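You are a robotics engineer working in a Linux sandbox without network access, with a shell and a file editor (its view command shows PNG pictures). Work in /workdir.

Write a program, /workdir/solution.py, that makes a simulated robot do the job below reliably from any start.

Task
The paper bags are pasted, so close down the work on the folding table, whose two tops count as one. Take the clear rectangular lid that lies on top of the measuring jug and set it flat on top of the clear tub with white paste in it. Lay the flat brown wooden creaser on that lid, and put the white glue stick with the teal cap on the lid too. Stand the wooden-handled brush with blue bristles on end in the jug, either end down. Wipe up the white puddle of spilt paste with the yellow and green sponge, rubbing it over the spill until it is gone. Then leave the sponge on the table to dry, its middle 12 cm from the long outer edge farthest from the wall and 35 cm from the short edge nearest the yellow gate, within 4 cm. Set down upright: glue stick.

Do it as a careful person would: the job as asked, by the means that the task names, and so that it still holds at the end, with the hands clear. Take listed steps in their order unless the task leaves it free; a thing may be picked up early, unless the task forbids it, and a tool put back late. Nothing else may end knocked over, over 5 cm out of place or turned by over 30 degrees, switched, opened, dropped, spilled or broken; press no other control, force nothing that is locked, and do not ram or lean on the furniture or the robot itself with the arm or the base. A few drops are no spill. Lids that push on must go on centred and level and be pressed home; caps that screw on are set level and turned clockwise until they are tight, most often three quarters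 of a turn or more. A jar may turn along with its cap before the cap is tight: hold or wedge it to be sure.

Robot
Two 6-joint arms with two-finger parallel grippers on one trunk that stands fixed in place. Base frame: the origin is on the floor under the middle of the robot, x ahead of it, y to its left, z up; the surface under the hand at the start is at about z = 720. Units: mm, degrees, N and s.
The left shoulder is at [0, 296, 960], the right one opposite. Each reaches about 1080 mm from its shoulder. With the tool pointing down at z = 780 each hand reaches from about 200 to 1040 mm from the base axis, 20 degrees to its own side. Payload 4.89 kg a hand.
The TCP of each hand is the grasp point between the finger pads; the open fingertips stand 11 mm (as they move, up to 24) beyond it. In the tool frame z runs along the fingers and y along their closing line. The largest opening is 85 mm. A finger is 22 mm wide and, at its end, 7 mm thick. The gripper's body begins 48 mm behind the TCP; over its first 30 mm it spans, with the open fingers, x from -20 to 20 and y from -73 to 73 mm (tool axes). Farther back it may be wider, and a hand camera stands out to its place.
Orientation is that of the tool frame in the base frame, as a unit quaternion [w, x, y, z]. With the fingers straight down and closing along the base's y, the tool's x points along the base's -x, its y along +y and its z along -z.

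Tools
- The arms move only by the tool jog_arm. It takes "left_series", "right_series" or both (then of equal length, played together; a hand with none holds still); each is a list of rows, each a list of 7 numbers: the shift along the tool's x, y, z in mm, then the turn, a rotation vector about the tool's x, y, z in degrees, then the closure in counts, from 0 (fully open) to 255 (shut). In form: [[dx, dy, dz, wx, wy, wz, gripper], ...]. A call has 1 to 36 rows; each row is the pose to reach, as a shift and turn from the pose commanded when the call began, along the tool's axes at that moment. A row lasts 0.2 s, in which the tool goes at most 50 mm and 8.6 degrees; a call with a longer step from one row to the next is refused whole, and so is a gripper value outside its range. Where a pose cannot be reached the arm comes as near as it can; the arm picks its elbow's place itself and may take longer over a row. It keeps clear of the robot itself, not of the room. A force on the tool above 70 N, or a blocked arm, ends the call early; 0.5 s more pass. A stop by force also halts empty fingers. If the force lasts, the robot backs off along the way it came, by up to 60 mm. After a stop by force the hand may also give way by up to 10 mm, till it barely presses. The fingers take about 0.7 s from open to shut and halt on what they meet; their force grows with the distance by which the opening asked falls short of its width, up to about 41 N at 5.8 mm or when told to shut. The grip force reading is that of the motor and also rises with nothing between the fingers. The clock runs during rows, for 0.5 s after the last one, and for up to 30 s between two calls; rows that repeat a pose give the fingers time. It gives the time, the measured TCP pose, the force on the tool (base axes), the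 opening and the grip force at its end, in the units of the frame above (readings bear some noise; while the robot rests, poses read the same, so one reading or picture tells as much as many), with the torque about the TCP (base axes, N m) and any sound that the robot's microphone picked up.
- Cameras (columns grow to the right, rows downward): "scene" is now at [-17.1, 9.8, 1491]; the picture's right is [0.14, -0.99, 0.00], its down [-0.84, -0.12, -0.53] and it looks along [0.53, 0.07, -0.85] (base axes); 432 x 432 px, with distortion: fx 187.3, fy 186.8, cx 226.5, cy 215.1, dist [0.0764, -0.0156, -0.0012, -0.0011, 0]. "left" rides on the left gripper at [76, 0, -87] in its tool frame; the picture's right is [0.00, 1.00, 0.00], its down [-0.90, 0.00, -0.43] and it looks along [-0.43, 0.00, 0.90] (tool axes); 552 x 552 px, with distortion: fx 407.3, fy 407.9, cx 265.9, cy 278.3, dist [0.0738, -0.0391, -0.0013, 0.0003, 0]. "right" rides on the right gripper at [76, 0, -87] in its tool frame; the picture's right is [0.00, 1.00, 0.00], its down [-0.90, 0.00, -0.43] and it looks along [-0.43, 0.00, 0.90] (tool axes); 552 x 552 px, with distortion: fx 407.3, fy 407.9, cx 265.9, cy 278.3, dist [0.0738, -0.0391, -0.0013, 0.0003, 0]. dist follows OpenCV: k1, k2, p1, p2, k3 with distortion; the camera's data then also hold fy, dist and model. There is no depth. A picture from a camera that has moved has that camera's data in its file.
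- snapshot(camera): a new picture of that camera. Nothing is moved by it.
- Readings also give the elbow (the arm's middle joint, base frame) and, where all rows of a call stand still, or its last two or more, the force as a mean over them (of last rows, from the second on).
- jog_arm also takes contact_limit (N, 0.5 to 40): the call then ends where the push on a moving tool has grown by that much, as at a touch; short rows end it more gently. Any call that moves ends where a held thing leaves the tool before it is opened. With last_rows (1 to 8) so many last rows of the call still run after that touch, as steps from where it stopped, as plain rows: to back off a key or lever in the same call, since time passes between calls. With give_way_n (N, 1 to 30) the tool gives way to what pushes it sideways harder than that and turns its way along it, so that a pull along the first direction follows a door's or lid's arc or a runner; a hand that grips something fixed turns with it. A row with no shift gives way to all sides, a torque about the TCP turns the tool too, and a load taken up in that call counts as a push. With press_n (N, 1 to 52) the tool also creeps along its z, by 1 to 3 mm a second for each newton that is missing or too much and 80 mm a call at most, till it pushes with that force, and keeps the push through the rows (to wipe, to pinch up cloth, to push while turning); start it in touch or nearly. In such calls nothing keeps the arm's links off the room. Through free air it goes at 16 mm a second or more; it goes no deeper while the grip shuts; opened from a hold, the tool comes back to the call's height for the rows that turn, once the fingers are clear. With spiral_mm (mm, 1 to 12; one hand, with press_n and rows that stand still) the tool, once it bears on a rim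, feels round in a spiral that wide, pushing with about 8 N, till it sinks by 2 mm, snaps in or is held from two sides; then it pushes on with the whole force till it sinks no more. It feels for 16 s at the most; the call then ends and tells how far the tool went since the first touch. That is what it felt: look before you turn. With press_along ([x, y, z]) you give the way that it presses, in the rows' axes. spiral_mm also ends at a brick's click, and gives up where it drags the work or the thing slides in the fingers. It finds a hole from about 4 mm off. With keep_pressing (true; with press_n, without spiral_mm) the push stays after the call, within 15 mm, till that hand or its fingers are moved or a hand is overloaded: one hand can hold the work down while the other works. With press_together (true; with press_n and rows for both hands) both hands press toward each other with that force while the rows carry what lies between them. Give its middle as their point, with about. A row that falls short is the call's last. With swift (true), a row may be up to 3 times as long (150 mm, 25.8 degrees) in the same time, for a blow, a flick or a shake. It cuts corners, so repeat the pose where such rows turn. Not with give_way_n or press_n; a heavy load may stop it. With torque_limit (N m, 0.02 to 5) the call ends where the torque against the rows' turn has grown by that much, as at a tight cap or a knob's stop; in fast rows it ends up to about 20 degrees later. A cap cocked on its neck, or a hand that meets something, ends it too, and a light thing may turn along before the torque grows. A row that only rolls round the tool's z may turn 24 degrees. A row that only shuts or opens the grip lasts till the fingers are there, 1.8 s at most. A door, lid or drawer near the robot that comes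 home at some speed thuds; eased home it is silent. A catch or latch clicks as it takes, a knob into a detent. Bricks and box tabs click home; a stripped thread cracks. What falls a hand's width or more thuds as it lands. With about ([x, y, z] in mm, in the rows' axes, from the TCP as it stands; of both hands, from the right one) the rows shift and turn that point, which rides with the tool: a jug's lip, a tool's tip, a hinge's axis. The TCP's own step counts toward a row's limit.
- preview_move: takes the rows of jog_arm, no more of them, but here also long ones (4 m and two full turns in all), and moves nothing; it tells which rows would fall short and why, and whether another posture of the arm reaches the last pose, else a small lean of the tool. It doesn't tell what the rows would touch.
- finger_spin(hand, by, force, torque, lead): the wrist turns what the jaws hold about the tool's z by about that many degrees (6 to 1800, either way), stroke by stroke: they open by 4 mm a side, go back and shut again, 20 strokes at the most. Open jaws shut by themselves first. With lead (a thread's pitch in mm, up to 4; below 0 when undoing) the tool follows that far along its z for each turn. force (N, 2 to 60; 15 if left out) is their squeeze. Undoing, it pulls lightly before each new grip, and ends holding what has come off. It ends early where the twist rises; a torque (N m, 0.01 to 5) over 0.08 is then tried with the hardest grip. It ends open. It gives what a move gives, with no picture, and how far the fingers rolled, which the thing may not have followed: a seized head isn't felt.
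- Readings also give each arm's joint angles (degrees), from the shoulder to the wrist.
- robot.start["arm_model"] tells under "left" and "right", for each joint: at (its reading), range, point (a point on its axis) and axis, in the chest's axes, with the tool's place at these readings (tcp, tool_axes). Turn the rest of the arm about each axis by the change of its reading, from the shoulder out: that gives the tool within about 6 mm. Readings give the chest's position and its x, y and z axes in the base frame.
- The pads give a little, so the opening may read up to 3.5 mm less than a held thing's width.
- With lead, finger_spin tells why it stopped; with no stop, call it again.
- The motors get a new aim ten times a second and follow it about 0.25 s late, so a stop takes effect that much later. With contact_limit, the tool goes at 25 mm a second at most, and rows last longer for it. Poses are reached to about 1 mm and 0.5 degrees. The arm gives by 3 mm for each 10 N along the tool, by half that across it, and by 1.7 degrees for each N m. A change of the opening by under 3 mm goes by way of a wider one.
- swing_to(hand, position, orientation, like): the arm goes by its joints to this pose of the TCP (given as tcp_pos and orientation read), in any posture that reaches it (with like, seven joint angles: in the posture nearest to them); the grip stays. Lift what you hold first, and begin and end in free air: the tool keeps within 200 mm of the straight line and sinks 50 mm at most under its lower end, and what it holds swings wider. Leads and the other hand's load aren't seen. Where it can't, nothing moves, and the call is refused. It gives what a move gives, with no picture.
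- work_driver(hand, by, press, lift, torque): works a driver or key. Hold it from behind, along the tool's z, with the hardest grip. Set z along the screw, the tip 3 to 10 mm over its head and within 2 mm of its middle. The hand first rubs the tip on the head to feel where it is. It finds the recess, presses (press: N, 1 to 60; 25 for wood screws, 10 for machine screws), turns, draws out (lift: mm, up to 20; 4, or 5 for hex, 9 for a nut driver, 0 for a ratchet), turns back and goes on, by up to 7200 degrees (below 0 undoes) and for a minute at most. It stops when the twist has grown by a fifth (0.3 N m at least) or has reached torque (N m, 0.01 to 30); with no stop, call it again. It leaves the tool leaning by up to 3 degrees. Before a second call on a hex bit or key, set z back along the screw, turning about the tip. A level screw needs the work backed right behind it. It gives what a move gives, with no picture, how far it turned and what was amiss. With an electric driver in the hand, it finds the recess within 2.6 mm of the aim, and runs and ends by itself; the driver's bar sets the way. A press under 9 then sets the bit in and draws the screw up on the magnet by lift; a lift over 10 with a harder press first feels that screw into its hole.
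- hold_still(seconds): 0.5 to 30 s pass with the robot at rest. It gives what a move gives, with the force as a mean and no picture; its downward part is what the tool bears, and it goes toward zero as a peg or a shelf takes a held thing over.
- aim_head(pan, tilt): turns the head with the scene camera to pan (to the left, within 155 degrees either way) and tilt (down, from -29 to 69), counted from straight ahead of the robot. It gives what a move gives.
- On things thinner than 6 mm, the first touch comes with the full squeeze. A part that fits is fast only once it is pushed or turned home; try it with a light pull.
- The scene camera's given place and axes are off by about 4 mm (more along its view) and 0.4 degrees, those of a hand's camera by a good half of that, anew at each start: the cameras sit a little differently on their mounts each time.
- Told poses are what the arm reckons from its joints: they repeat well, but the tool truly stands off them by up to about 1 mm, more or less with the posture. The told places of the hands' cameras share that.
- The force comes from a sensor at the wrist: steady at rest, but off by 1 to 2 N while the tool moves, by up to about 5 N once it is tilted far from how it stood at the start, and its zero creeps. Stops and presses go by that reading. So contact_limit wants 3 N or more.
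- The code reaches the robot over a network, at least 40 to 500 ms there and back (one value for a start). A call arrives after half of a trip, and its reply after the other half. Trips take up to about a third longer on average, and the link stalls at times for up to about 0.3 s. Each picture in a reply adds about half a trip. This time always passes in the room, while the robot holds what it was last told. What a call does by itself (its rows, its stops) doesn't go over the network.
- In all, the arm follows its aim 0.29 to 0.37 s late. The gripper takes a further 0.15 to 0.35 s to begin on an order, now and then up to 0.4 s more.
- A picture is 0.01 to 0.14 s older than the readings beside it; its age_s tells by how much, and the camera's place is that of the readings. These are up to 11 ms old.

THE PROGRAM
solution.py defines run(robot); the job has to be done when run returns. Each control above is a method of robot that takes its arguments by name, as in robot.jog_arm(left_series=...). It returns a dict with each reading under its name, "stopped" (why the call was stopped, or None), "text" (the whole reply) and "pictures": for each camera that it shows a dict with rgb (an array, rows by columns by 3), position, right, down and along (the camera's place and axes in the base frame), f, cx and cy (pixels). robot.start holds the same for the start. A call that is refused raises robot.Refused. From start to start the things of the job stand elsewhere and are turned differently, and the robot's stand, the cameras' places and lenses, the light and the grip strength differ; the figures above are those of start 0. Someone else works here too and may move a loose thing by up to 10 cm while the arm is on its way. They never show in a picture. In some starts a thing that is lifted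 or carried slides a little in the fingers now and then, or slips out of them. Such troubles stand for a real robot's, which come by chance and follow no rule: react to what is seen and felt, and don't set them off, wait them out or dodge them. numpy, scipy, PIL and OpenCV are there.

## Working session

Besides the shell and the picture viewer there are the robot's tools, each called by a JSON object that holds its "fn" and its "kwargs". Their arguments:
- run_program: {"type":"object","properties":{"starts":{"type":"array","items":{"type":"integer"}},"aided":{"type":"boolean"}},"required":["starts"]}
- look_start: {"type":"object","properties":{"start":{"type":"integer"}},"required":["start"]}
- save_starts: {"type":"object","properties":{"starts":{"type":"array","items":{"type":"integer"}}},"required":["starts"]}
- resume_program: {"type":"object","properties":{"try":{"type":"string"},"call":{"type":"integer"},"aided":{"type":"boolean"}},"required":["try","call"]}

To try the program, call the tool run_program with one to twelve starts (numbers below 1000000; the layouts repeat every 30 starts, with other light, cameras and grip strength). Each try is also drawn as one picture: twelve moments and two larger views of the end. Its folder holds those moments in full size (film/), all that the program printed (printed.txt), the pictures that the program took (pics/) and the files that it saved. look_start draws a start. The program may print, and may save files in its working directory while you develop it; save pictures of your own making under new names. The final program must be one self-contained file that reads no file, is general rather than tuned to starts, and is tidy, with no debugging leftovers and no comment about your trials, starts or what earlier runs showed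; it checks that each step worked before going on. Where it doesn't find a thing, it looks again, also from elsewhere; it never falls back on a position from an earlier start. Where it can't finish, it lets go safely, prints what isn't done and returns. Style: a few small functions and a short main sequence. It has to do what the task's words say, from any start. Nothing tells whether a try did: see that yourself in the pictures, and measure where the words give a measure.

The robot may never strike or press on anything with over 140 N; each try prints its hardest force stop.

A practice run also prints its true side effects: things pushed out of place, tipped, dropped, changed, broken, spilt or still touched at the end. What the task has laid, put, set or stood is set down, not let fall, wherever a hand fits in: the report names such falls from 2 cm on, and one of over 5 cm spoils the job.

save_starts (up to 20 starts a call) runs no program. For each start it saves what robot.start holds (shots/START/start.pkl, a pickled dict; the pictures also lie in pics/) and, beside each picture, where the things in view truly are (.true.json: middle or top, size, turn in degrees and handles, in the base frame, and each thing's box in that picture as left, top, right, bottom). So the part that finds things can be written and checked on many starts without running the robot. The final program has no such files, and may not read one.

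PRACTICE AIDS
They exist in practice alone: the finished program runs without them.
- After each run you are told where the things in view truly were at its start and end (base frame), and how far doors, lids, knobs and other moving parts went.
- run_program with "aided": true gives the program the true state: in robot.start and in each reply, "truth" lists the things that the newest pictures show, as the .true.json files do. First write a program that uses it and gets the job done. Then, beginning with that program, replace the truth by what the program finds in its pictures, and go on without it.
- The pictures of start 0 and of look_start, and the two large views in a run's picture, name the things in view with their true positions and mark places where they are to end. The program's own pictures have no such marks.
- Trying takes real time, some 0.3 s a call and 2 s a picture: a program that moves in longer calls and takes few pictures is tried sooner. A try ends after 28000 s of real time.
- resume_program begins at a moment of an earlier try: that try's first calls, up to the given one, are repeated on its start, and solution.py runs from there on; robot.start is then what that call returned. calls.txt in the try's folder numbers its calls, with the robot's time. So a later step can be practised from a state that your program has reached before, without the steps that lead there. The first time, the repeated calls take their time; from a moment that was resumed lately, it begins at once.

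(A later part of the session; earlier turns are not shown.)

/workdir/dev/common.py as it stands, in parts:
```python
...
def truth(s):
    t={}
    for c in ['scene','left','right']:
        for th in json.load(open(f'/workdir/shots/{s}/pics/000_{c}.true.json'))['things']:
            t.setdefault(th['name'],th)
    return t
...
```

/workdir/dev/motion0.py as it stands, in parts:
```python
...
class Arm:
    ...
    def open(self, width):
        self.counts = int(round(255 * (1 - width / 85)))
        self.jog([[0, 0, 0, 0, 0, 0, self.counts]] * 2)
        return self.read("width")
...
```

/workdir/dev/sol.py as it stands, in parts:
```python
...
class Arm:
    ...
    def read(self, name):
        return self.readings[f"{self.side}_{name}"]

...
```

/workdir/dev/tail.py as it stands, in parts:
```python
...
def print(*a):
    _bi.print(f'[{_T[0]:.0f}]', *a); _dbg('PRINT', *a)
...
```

View /workdir/dev/a.png

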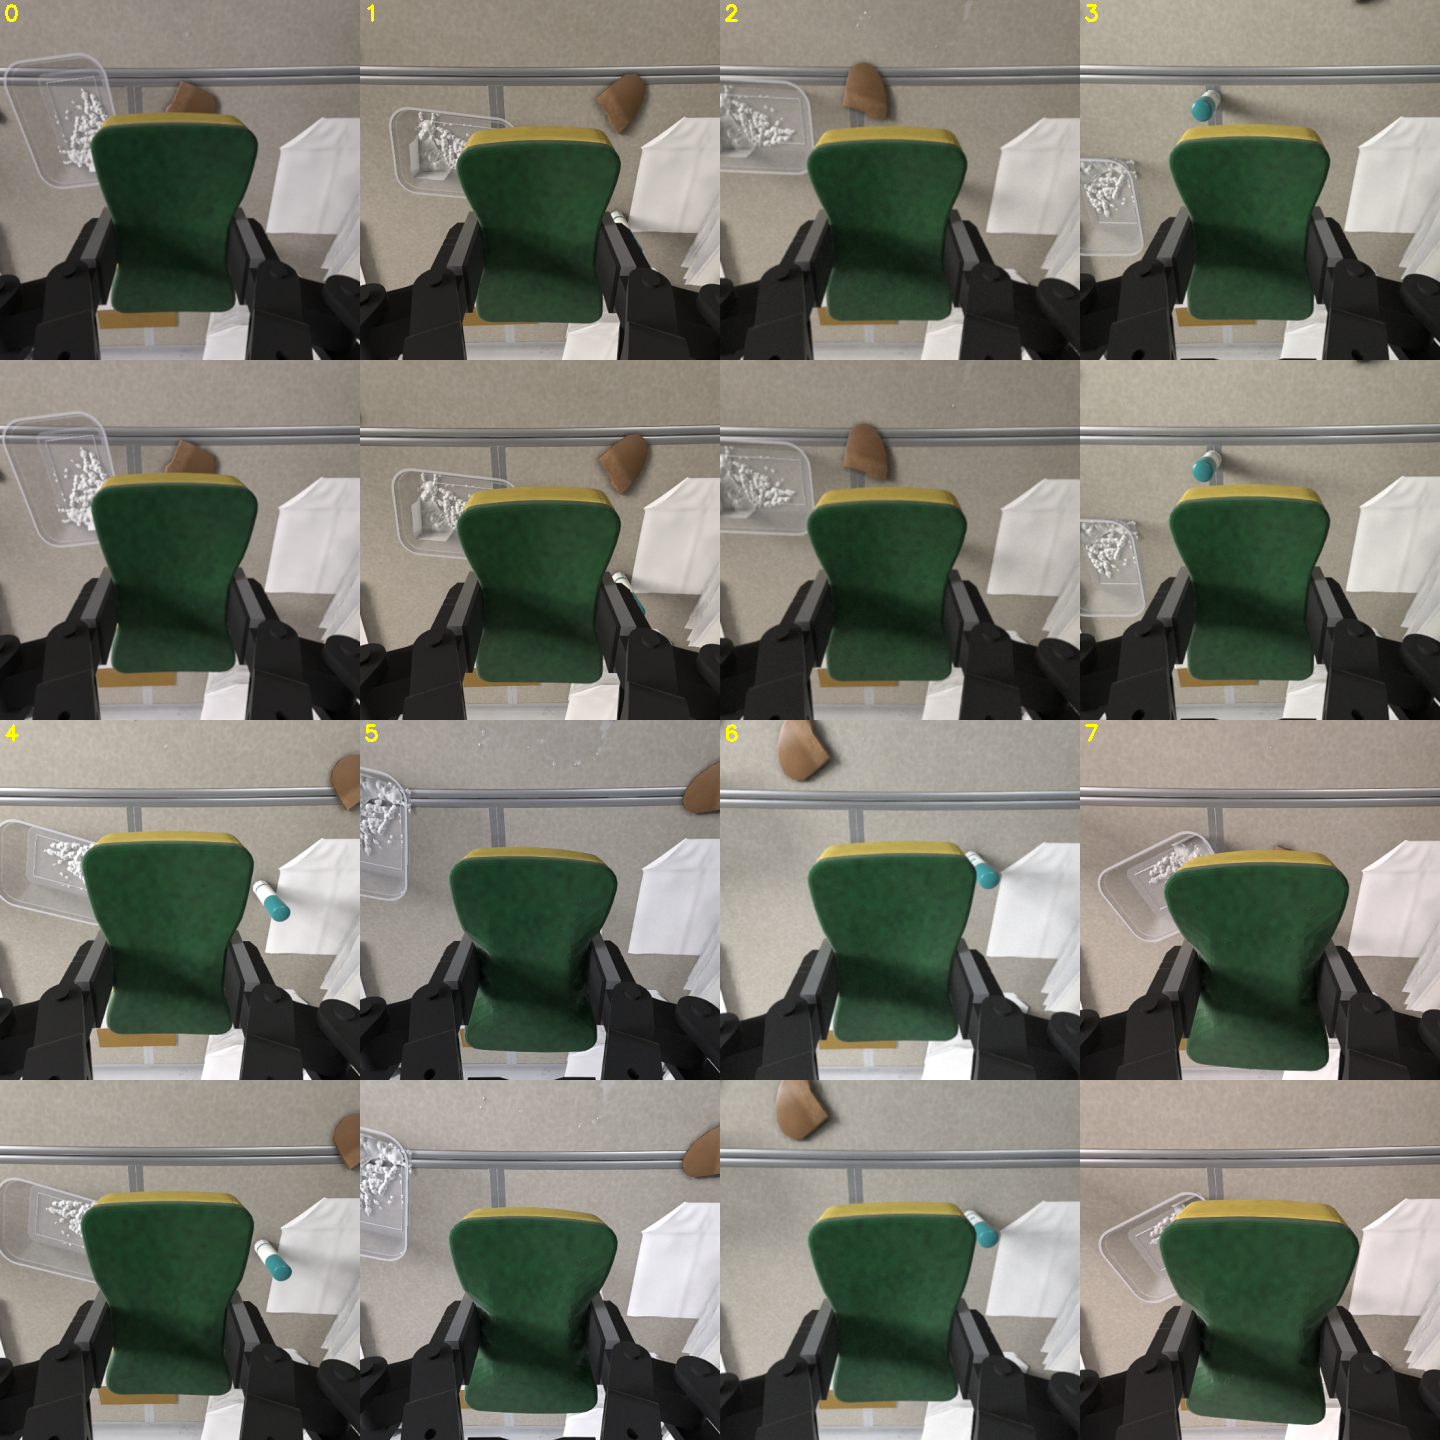

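```bash
cd /workdir/dev && cat > t16.py <<'E'
from common import *
import re
np.set_printoptions(suppress=True,precision=1,linewidth=200)
for s in range(8):
    t=truth(s); txt=open(f'/workdir/runs/011_start{s}/debug.txt').read().split('\n')
    print('==',s,'tub',t['paste tub']['centre'],t['paste tub'].get('yaw'),'lid',t['tub lid']['centre'],t['tub lid'].get('yaw'))
    n=0
    for l in txt:
        if 'creaser' in l and n>3: break
        if re.search('spot (tub|lid)|plan_grip lid|still_there|contact_limit|w 2\d\.\d|w [23]\.\d',l): print('  ',l[:150]); n+=1
        if n>26: break
E
python3 t16.py | grep -v '^$' | cut -c1-140 | awk 'BEGIN{c=0} /^==/{c++} c==1||c==3||c==4||c==5' 
```

```text
== 0 tub [646.0, 68.0, 747.0] -173.0 lid [593.0, -364.0, 868.0] 67.0
   [18] spot tub form0 score 2.07 [643.7, 64.9, 720.0, 7.2, 0.0]
   [18] spot lid form0 score 1.77 [590.5, -367.6, 865.0, 66.9, 0.0]
   [30] spot tub form0 score 2.09 [643.5, 66.2, 720.0, 7.3, 0.0]
   [30] spot lid NONE
   [37] spot lid form0 score 1.81 [589.7, -366.1, 865.0, 66.7, 0.0]
   [37] plan_grip lid right cost 930 [530.0, -340.4, 892.6, -113.3, 0.0] gaps [ inf  10.  inf  inf 138.  inf  19.]
   [43]     #16 r 17 rows  -> [529.6, -340.3, 942.9, -113.0, -0.0] F [-0.3, 0.5, 0.9] w 25.7 0.1  
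   [43] still_there lid True [(1.0, 1.4)]
   [47]     #18 r 10 rows {'contact_limit': 4} -> [530.1, -340.3, 891.6, -113.5, 0.0] F [-0.2, 0.2, 1.4] w 25.7 0.0 stopped in row 9 (right 
   [48]     #19 r 2 rows  -> [530.1, -340.3, 891.7, -113.5, 0.0] F [-0.2, -0.2, 1.6] w 25.7 0.2  
   [50]     #20 r 2 rows  -> [530.3, -340.4, 892.1, -113.5, 0.0] F [-0.2, -0.2, 1.3] w 2.4 34.6  
   [56]     #21 r 24 rows  -> [651.6, 1.8, 845.6, 7.2, 0.5] F [0.3, -0.2, 0.6] w 2.4 34.7  
   [56] still_there tub True [(1.72, 0.6)]
   [60]     #23 r 15 rows {'contact_limit': 4} -> [652.5, 1.9, 801.1, 7.2, -0.0] F [0.3, -0.2, 1.2] w 2.4 35.1 stopped in row 8 (right hand)
   [62]     #24 r 2 rows  -> [652.5, 1.9, 801.1, 7.2, -0.0] F [0.4, -0.3, 0.5] w 25.9 0.0  
   [63]     #25 r 4 rows  -> [652.1, 0.9, 851.1, 7.2, 0.0] F [-0.1, -0.2, 0.4] w 25.9 0.1  
   [66] spot tub form0 score 1.76 [645.8, 66.3, 720.0, 7.3, 0.0]
   [66] spot lid form0 score 1.67 [639.1, 62.7, 773.0, 7.0, 0.0]
   [66] spot tub form0 score 1.76 [645.5, 66.3, 720.0, 7.4, 0.0]
   [66] spot lid form0 score 1.67 [639.2, 62.8, 773.0, 7.2, 0.0]
== 2 tub [750.0, 9.0, 747.0] 88.0 lid [660.0, -298.0, 868.0] 8.0
   [17] spot tub form0 score 2.14 [751.5, 7.0, 720.0, 87.7, 0.0]
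   [17] spot lid form0 score 1.87 [660.7, -300.8, 865.0, 8.3, 0.0]
   [46] spot tub form0 score 2.13 [748.2, 5.3, 720.0, 87.8, 0.0]
   [46] spot lid NONE
   [54] spot lid form0 score 1.90 [661.6, -300.4, 865.0, 8.4, 0.0]
   [54] plan_grip lid right cost 926 [671.1, -364.7, 892.6, 8.4, 0.0] gaps [inf  9. inf inf inf inf 19.]
   [57]     #26 r 6 rows  -> [670.3, -365.9, 943.4, 8.0, -0.0] F [-0.3, -0.6, 0.6] w 26.0 0.0  
   [57] still_there lid True [(1.58, 1.0), (1.41, 1.1)]
   [62]     #28 r 10 rows {'contact_limit': 4} -> [672.3, -364.1, 892.3, 8.6, -0.1] F [-0.4, -0.3, 1.7] w 26.0 0.1 stopped in row 9 (right h
   [63]     #29 r 2 rows  -> [672.3, -364.1, 892.4, 8.6, -0.1] F [-0.3, 0.2, 0.2] w 26.0 0.0  
   [65]     #30 r 2 rows  -> [672.3, -364.1, 892.7, 8.6, -0.1] F [-0.4, 0.6, 1.0] w 2.4 29.2  
   [70]     #31 r 22 rows  -> [812.3, 2.3, 844.5, 87.6, -0.2] F [-0.6, 0.1, 0.0] w 2.4 28.8  
   [70] still_there tub True [(1.73, 6.6), (1.17, 3.8)]
   [74]     #33 r 15 rows {'contact_limit': 4} -> [813.8, 3.4, 801.0, 88.1, -0.2] F [-0.1, 0.1, 2.2] w 2.4 28.5 stopped in row 9 (right hand
   [76]     #34 r 2 rows  -> [813.8, 3.4, 801.0, 88.1, -0.2] F [-0.7, 0.4, 0.0] w 26.0 0.1  
   [77]     #35 r 4 rows  -> [813.8, 3.4, 850.5, 88.1, -0.2] F [-0.3, 0.4, -0.4] w 26.0 0.1  
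   [80] spot tub form0 score 2.00 [751.9, 8.1, 720.0, 88.1, 0.0]
   [80] spot lid form0 score 1.88 [748.9, 2.2, 773.0, 88.0, 0.0]
   [83] spot tub form0 score 1.97 [751.7, 8.3, 720.0, 87.9, 0.0]
   [83] spot lid form0 score 1.93 [748.8, 2.3, 773.0, 87.9, 0.0]
== 3 tub [880.0, -36.0, 747.0] -2.0 lid [672.0, -358.0, 868.0] -59.0
   [17] spot tub form0 score 1.90 [881.4, -37.8, 720.0, 177.5, 0.0]
   [17] spot lid NONE
   [43] spot lid form0 score 1.92 [672.0, -359.3, 865.0, 120.5, 0.0]
   [52] spot tub form0 score 2.01 [878.8, -37.0, 720.0, 177.3, 0.0]
   [52] spot lid NONE
   [56] spot lid form0 score 1.95 [670.2, -359.0, 865.0, 120.8, 0.0]
   [56] plan_grip lid right cost 905 [614.3, -392.2, 892.6, -59.2, 0.0] gaps [inf inf inf inf inf 10. 19.]
   [60]     #26 r 11 rows  -> [613.8, -391.9, 942.3, -59.3, 0.2] F [-0.1, -0.1, -0.1] w 25.6 0.0  
   [60] still_there lid True [(1.26, 2.9)]
   [64]     #28 r 10 rows {'contact_limit': 4} -> [614.4, -391.9, 892.6, -59.3, -0.3] F [-0.2, 0.0, 0.8] w 26.0 0.0 stopped in row 9 (right 
   [65]     #29 r 2 rows  -> [614.4, -391.9, 892.6, -59.3, -0.3] F [-0.3, -0.1, 0.6] w 26.0 0.1  
   [67]     #30 r 2 rows  -> [614.4, -391.9, 893.0, -59.3, -0.3] F [-0.2, 0.1, 1.2] w 2.4 22.4  
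   [72]     #31 r 21 rows  -> [875.7, -102.0, 844.2, -2.8, 0.2] F [0.1, 0.0, 0.0] w 2.4 22.5  
   [72] still_there tub True [(1.65, 2.6)]
   [76]     #33 r 15 rows {'contact_limit': 4} -> [875.8, -102.3, 801.6, -2.7, -0.1] F [0.0, 0.0, 1.6] w 2.4 22.1 stopped in row 9 (right ha
   [77]     #34 r 2 rows  -> [875.8, -102.3, 801.6, -2.7, -0.1] F [0.4, 0.2, -0.2] w 26.0 0.1  
   [79]     #35 r 4 rows  -> [876.0, -102.2, 851.4, -2.7, -0.1] F [-0.3, 0.1, -1.0] w 26.0 0.1  
   [81] spot tub form0 score 1.95 [878.8, -37.2, 720.0, 177.4, 0.0]
   [81] spot lid form0 score 1.92 [878.5, -34.2, 773.0, 177.1, 0.0]
   [81] spot tub form0 score 1.95 [878.9, -37.2, 720.0, 177.5, 0.0]
   [81] spot lid form0 score 1.91 [878.5, -34.2, 773.0, 177.2, 0.0]
== 4 tub [738.0, 96.0, 747.0] -106.0 lid [666.0, -245.0, 868.0] -101.0
   [19] spot tub form0 score 2.07 [738.6, 98.3, 720.0, 73.8, 0.0]
   [19] spot lid NONE
   [47] spot lid form0 score 1.64 [667.9, -243.8, 865.0, 79.1, 0.0]
   [51] spot tub form0 score 2.15 [738.0, 92.7, 720.0, 73.2, 0.0]
   [51] spot lid NONE
   [60] spot lid form0 score 1.80 [667.2, -244.9, 865.0, 79.1, 0.0]
   [60] plan_grip lid right cost 978 [603.3, -232.6, 892.6, 79.1, 0.0] gaps [211.  inf  inf 138.  inf   9.  19.]
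   [65]     #26 r 14 rows  -> [603.4, -233.3, 942.5, 79.3, 0.0] F [0.0, -0.2, 0.8] w 26.1 0.0  
   [65] still_there lid True [(1.8, 3.4)]
   [70]     #28 r 10 rows {'contact_limit': 4} -> [603.6, -233.4, 891.5, 79.3, -0.2] F [-0.4, -0.3, 1.6] w 26.5 0.0 stopped in row 10 (right
   [72]     #29 r 2 rows  -> [603.6, -233.4, 891.5, 79.3, 0.0] F [-0.2, -0.5, 1.4] w 26.5 0.2  
   [74]     #30 r 2 rows  -> [603.6, -233.4, 892.1, 79.3, -0.2] F [-0.2, -0.2, 2.3] w 2.3 27.4  
   [78]     #31 r 20 rows  -> [675.7, 111.6, 846.1, 73.2, 0.1] F [-0.4, -0.6, 0.8] w 2.3 27.8  
   [78] still_there tub True [(1.61, 6.1), (0.58, 10.8)]
   [83]     #33 r 15 rows {'contact_limit': 4} -> [676.2, 111.6, 800.6, 73.2, 0.0] F [-1.3, -0.7, 4.0] w 2.3 27.4 stopped in row 10 (right h
   [85]     #34 r 2 rows  -> [676.1, 111.6, 800.6, 73.2, 0.0] F [-0.2, -0.1, 0.5] w 26.1 0.0  
   [87]     #35 r 4 rows  -> [675.9, 111.4, 850.5, 73.2, 0.0] F [-0.1, -0.3, 0.0] w 26.1 0.1  
   [96] spot tub form0 score 1.94 [738.1, 92.2, 720.0, 73.2, 0.0]
   [96] spot lid form0 score 1.66 [739.1, 88.9, 773.0, 73.0, 0.0]
   [96] spot tub form0 score 1.94 [738.1, 92.1, 720.0, 73.2, 0.0]
   [96] spot lid form0 score 1.66 [739.0, 88.7, 773.0, 73.0, 0.0]/workdir/dev/t16.py:10: SyntaxWarning: invalid escape sequence '\d'
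  if re.search('spot (tub|lid)|plan_grip lid|still_there|contact_limit|w 2\d\.\d|w [23]\.\d',l): print('  ',l[:150]); n+=1
```

```bash
cd /workdir && for s in 1 7; do echo == $s; cat runs/011_start$s/printed.txt; awk '/spot brush/{p=1} p' runs/011_start$s/debug.txt | awk 'BEGIN{n=0} /plan_grip brush/{p=1} p&&n<48{print; n++}' | cut -c1-230; done
```

```text
== 1
[51] Trying again: the lid slipped out of the fingers
[77] Trying again: the fingers missed the lid
[95] Trying again: the fingers missed the lid
[114] Trying again: the fingers missed the lid
[132] Trying again: the fingers missed the lid
[252] Trying again: the brush slipped out of the fingers
[274] Trying again: the brush slipped out of the fingers
[238] plan_grip brush right cost 943 [597.5, -11.3, 747.3, 38.0, -30.0] gaps [ 43.  35. 118.  73.  87.  59.  93.]
[241]     #112 r 9 rows  -> [597.6, -11.6, 797.2, 38.0, -30.1] F [0.2, 0.5, -0.8] w 44.4 0.2  
[241]   PIC 36 #113 stand_brush/pick/approach
[241] still_there brush True [(3.57, 0.8)]
[246]     #114 r 11 rows {'contact_limit': 4} -> [597.8, -11.3, 744.9, 38.0, -30.1] F [0.4, 0.6, -0.2] w 44.4 0.2 stopped in row 11 (right hand): the force on the tool changed by as much as was asked; the commanded pose now  
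[246] feel_down -0.1
[247]     #115 r 2 rows  -> [597.6, -11.4, 746.8, 38.0, -30.1] F [0.3, 0.4, -1.8] w 44.4 0.0  
[248]     #116 r 2 rows  -> [597.6, -11.3, 746.8, 38.0, -30.1] F [0.4, 0.4, -1.0] w 17.7 34.5  
[252]     #117 r 21 rows  -> [627.3, -217.7, 922.7, 11.1, -29.9] F [1.0, -0.5, -1.4] w 0.0 28.2 stopped in row 18 (right hand): the held thing left the tool; the commanded pose is now the measured one 
[252] PRINT Trying again: the brush slipped out of the fingers
[254]     #118 r 2 rows  -> [627.4, -216.2, 922.3, 11.2, -29.9] F [0.4, 0.0, -1.5] w 44.4 0.0  
[255]     #119 r 3 rows  -> [651.0, -211.6, 965.7, 11.2, -29.9] F [0.5, 0.1, -2.0] w 44.9 0.0  
[257]     #120 r 7 rows  -> [602.1, -311.1, 1053.2, -2.7, -13.0] F [0.3, 0.2, -0.9] w 84.9 0.2  
[257]   PIC 37 #121 find/close_up/look
[257] spot jug form0 score 3.84 [547.2, -308.3, 720.0, 0.2, 0.0]
[260]     #122 r 6 rows  -> [595.1, -228.7, 1094.6, 6.3, -12.8] F [0.4, -0.3, -0.5] w 84.9 0.0  
[260]   PIC 38 #123 find/close_up/look
[260] spot brush form0 score 2.60 [560.7, -139.6, 720.0, 22.0, 0.0]
[262]     #124 r 7 rows  -> [613.2, -124.4, 977.8, 15.6, -13.4] F [0.3, 0.0, -0.8] w 84.9 0.1  
[262]   PIC 39 #125 find/close_up/look
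[262] spot brush form0 score 2.44 [561.3, -138.9, 720.0, 24.0, 0.0]
[262] plan_grip brush right cost 939 [641.7, -103.1, 747.3, 24.0, -30.0] gaps [ 69.  67.  72.  88.  inf 158.  47.]
[265]     #126 r 9 rows  -> [641.5, -102.8, 797.3, 24.1, -29.8] F [0.2, 0.5, -1.4] w 44.9 0.1  
[265]   PIC 40 #127 stand_brush/pick/approach
[265] still_there brush True [(1.25, 2.3)]
[269]     #128 r 11 rows {'contact_limit': 4} -> [642.4, -103.1, 744.8, 24.1, -29.9] F [0.6, 0.0, -1.4] w 44.9 0.0 stopped in row 11 (right hand): the force on the tool changed by as much as was asked; the commanded pose now  
[269] feel_down -0.2
[270]     #129 r 2 rows  -> [642.0, -103.3, 746.9, 24.1, -29.9] F [0.5, 0.2, -1.9] w 44.9 0.0  
[272]     #130 r 2 rows  -> [642.1, -103.3, 746.8, 24.1, -29.9] F [0.9, 0.3, -1.9] w 17.7 34.2  
[274]     #131 r 18 rows  -> [642.4, -105.0, 916.7, 23.9, -29.4] F [0.6, 0.1, -1.0] w 0.0 28.3 stopped in row 10 (right hand): the held thing left the tool; the commanded pose is now the measured one 
[274] PRINT Trying again: the brush slipped out of the fingers
[276]     #132 r 2 rows  -> [642.3, -104.6, 916.2, 24.1, -29.5] F [0.0, 0.4, -1.7] w 43.9 0.1  
[278]     #133 r 4 rows  -> [664.9, -94.4, 959.8, 24.1, -29.5] F [0.2, 0.3, -1.3] w 43.9 0.1  
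[280]     #134 r 9 rows  -> [600.8, -311.6, 1053.0, -2.7, -13.0] F [0.5, 0.2, -0.5] w 85.1 0.1  
[280]   PIC 41 #135 find/close_up/look
[280] spot jug form0 score 3.90 [547.3, -308.1, 720.0, -0.2, 0.0]
[283]     #136 r 8 rows  -> [614.9, -125.5, 1088.6, 15.6, -13.0] F [0.4, 0.2, -0.9] w 85.1 0.0  
[283]   PIC 42 #137 find/close_up/look
[283] spot brush form0 score 3.25 [569.9, -136.9, 720.0, 24.0, 0.0]
[283] plan_grip brush right cost 939 [650.3, -101.1, 747.3, 24.0, -30.0] gaps [ 63.  64.  70.  88.  inf 159.  50.]
[286]     #138 r 9 rows  -> [650.1, -100.2, 796.7, 23.9, -30.0] F [0.3, 0.0, -1.2] w 43.9 0.0  
[286]   PIC 43 #139 stand_brush/pick/approach
[286] still_there brush True [(3.87, 1.3)]
[290]     #140 r 10 rows {'contact_limit': 4} -> [650.9, -101.7, 744.8, 23.9, -30.0] F [0.5, -0.1, -1.0] w 43.9 0.0 stopped in row 9 (right hand): the force on the tool changed by as much as was asked; the commanded pose now l 
[290] feel_down -0.2
[292]     #141 r 2 rows  -> [651.0, -101.6, 746.9, 23.9, -30.0] F [0.5, 0.1, -1.8] w 43.9 0.1  
[293]     #142 r 2 rows  -> [651.0, -101.6, 746.9, 23.9, -30.0] F [0.6, 0.7, -1.6] w 17.7 34.5  
[297]     #143 r 18 rows  -> [641.1, -307.7, 922.9, 0.3, -30.0] F [0.4, 0.4, -2.3] w 17.7 34.8  
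== 7
[139] Trying again: the jug was not found
[194] Trying again: the jug was not found
[199] Trying again: the brush slipped out of the fingers
[230] Trying again: the jug was not found
[269] Trying again: the jug was not found
[276] Trying again: the brush slipped out of the fingers
[284] Not done: brush in the jug (it did not work in several tries)
[292] Not done: spill wiped and sponge laid out (no hand can take the sponge to its place)
[112] plan_grip brush right cost 1010 [473.8, 17.9, 747.3, 108.0, -30.0] gaps [164. 163.  65. 193.  inf  43.  44.]
[117]     #60 l 16 rows  -> [422.3, 459.8, 1080.2, -0.3, -0.0] F [-0.3, -0.8, -0.8] w 85.1 0.0  
[122]     #61 r 21 rows  -> [473.3, 17.5, 797.4, 108.1, -30.1] F [0.5, 0.7, -0.6] w 44.6 0.1  
[122]   PIC 21 #62 stand_brush/pick/approach
[122] still_there brush True [(1.51, 4.4)]
[126]     #63 r 11 rows {'contact_limit': 4} -> [473.8, 18.0, 744.8, 108.1, -30.0] F [0.4, 0.6, 0.3] w 44.6 0.0 stopped in row 10 (right hand): the force on the tool changed by as much as was asked; the commanded pose now  
[126] feel_down -0.2
[128]     #64 r 2 rows  -> [473.8, 17.8, 746.6, 108.0, -30.0] F [0.7, 0.5, -0.8] w 44.6 0.0  
[129]     #65 r 2 rows  -> [473.8, 17.9, 746.7, 108.1, -30.0] F [0.5, 0.7, -0.6] w 17.5 21.8  
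[134]     #66 r 21 rows  -> [720.6, -46.0, 921.3, 31.1, -30.4] F [0.0, 0.3, -0.8] w 17.5 22.0  
[134]   PIC 22 #67 stand_brush/lower/approach
[134] still_there jug False [(0.85, 4.5)]
[137]     #68 r 7 rows  -> [709.6, -58.0, 1053.1, 31.3, -13.0] F [-0.3, 0.2, -1.2] w 17.5 21.6  
[137]   PIC 23 #69 find/close_up/look
[137] spot jug NONE
[139]     #70 r 8 rows  -> [671.5, -84.0, 1164.0, 17.7, -6.9] F [-0.1, 0.3, -1.1] w 17.5 22.1  
[139]   PIC 24 #71 approach/find/look
[139] spot jug NONE
[139] PRINT Trying again: the jug was not found
[144]     #72 r 21 rows  -> [473.5, 17.8, 777.6, 108.2, -29.9] F [1.1, 0.6, -1.2] w 17.5 22.2  
[148]     #73 r 15 rows {'contact_limit': 4} -> [473.9, 18.0, 746.6, 108.2, -30.2] F [0.8, 0.8, 0.0] w 17.5 22.1 stopped in row 9 (right hand): the force on the tool changed by as much as was asked; the commanded pose now l 
[148] feel_down -0.1
[149]     #74 r 2 rows  -> [473.9, 18.0, 746.6, 108.2, -30.1] F [0.6, 0.6, -0.3] w 43.9 0.0  
[151]     #75 r 4 rows  -> [466.4, 41.4, 789.9, 108.2, -30.0] F [0.3, 0.4, -1.2] w 43.9 0.1  
[155]     #76 r 20 rows  -> [714.6, -69.9, 1054.2, 17.6, -13.0] F [-0.5, 0.3, -0.4] w 85.1 0.1  
[155]   PIC 25 #77 find/close_up/look
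[155] spot jug form0 score 2.48 [665.9, -90.5, 720.0, -0.5, 0.0]
[158]     #78 r 8 rows  -> [551.1, -42.1, 976.9, 25.1, -13.0] F [0.0, 0.0, -0.4] w 85.1 0.1  
[158]   PIC 26 #79 find/close_up/look
[158] spot brush form0 score 2.23 [503.6, -69.7, 720.0, 108.0, 0.0]
[158] plan_grip brush right cost 979 [476.4, 14.0, 747.3, 108.0, -30.0] gaps [163. 162.  64. 191.  inf  45.  45.]
[163]     #80 r 18 rows  -> [476.3, 13.6, 797.0, 108.0, -30.2] F [0.3, 0.3, -0.4] w 43.9 0.1  
[163]   PIC 27 #81 stand_brush/pick/approach
[163] still_there brush False [(0.77, 47.7)]
[166]     #82 r 9 rows  -> [486.6, -18.2, 978.5, 108.0, -13.0] F [-0.2, 0.6, -1.0] w 85.1 0.1  
[166]   PIC 28 #83 find/close_up/look
[166] spot brush NONE
[170]     #84 r 15 rows  -> [553.2, -47.7, 1157.8, 24.5, -12.9] F [-0.1, 0.1, -0.8] w 85.1 0.0  
[170]   PIC 29 #85 approach/find/look
[170] spot brush form0 score 2.30 [471.9, -148.7, 720.0, 106.0, 0.0]
[174]     #86 r 15 rows  -> [455.0, -96.4, 978.4, 108.2, -12.7] F [0.2, 0.6, -0.3] w 85.1 0.2  
[174]   PIC 30 #87 find/close_up/look
[174] spot brush form0 score 2.05 [471.1, -142.5, 720.0, 106.0, 0.0]
[174] plan_grip brush right cost 972 [446.8, -57.9, 747.3, 106.0, -30.0] gaps [inf inf 72. inf inf 92. 43.]
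[178]     #88 r 9 rows  -> [446.4, -58.5, 797.4, 105.9, -30.2] F [0.1, 0.3, -0.5] w 44.6 0.0  
[178]   PIC 31 #89 stand_brush/pick/approach
[178] still_there brush True [(3.21, 2.6)]
[182]     #90 r 11 rows {'contact_limit': 4} -> [446.6, -57.5, 744.5, 105.9, -30.0] F [0.1, 0.5, 0.0] w 44.6 0.2 stopped in row 10 (right hand): the force on the tool changed by as much as was asked; the commanded pose now  
```

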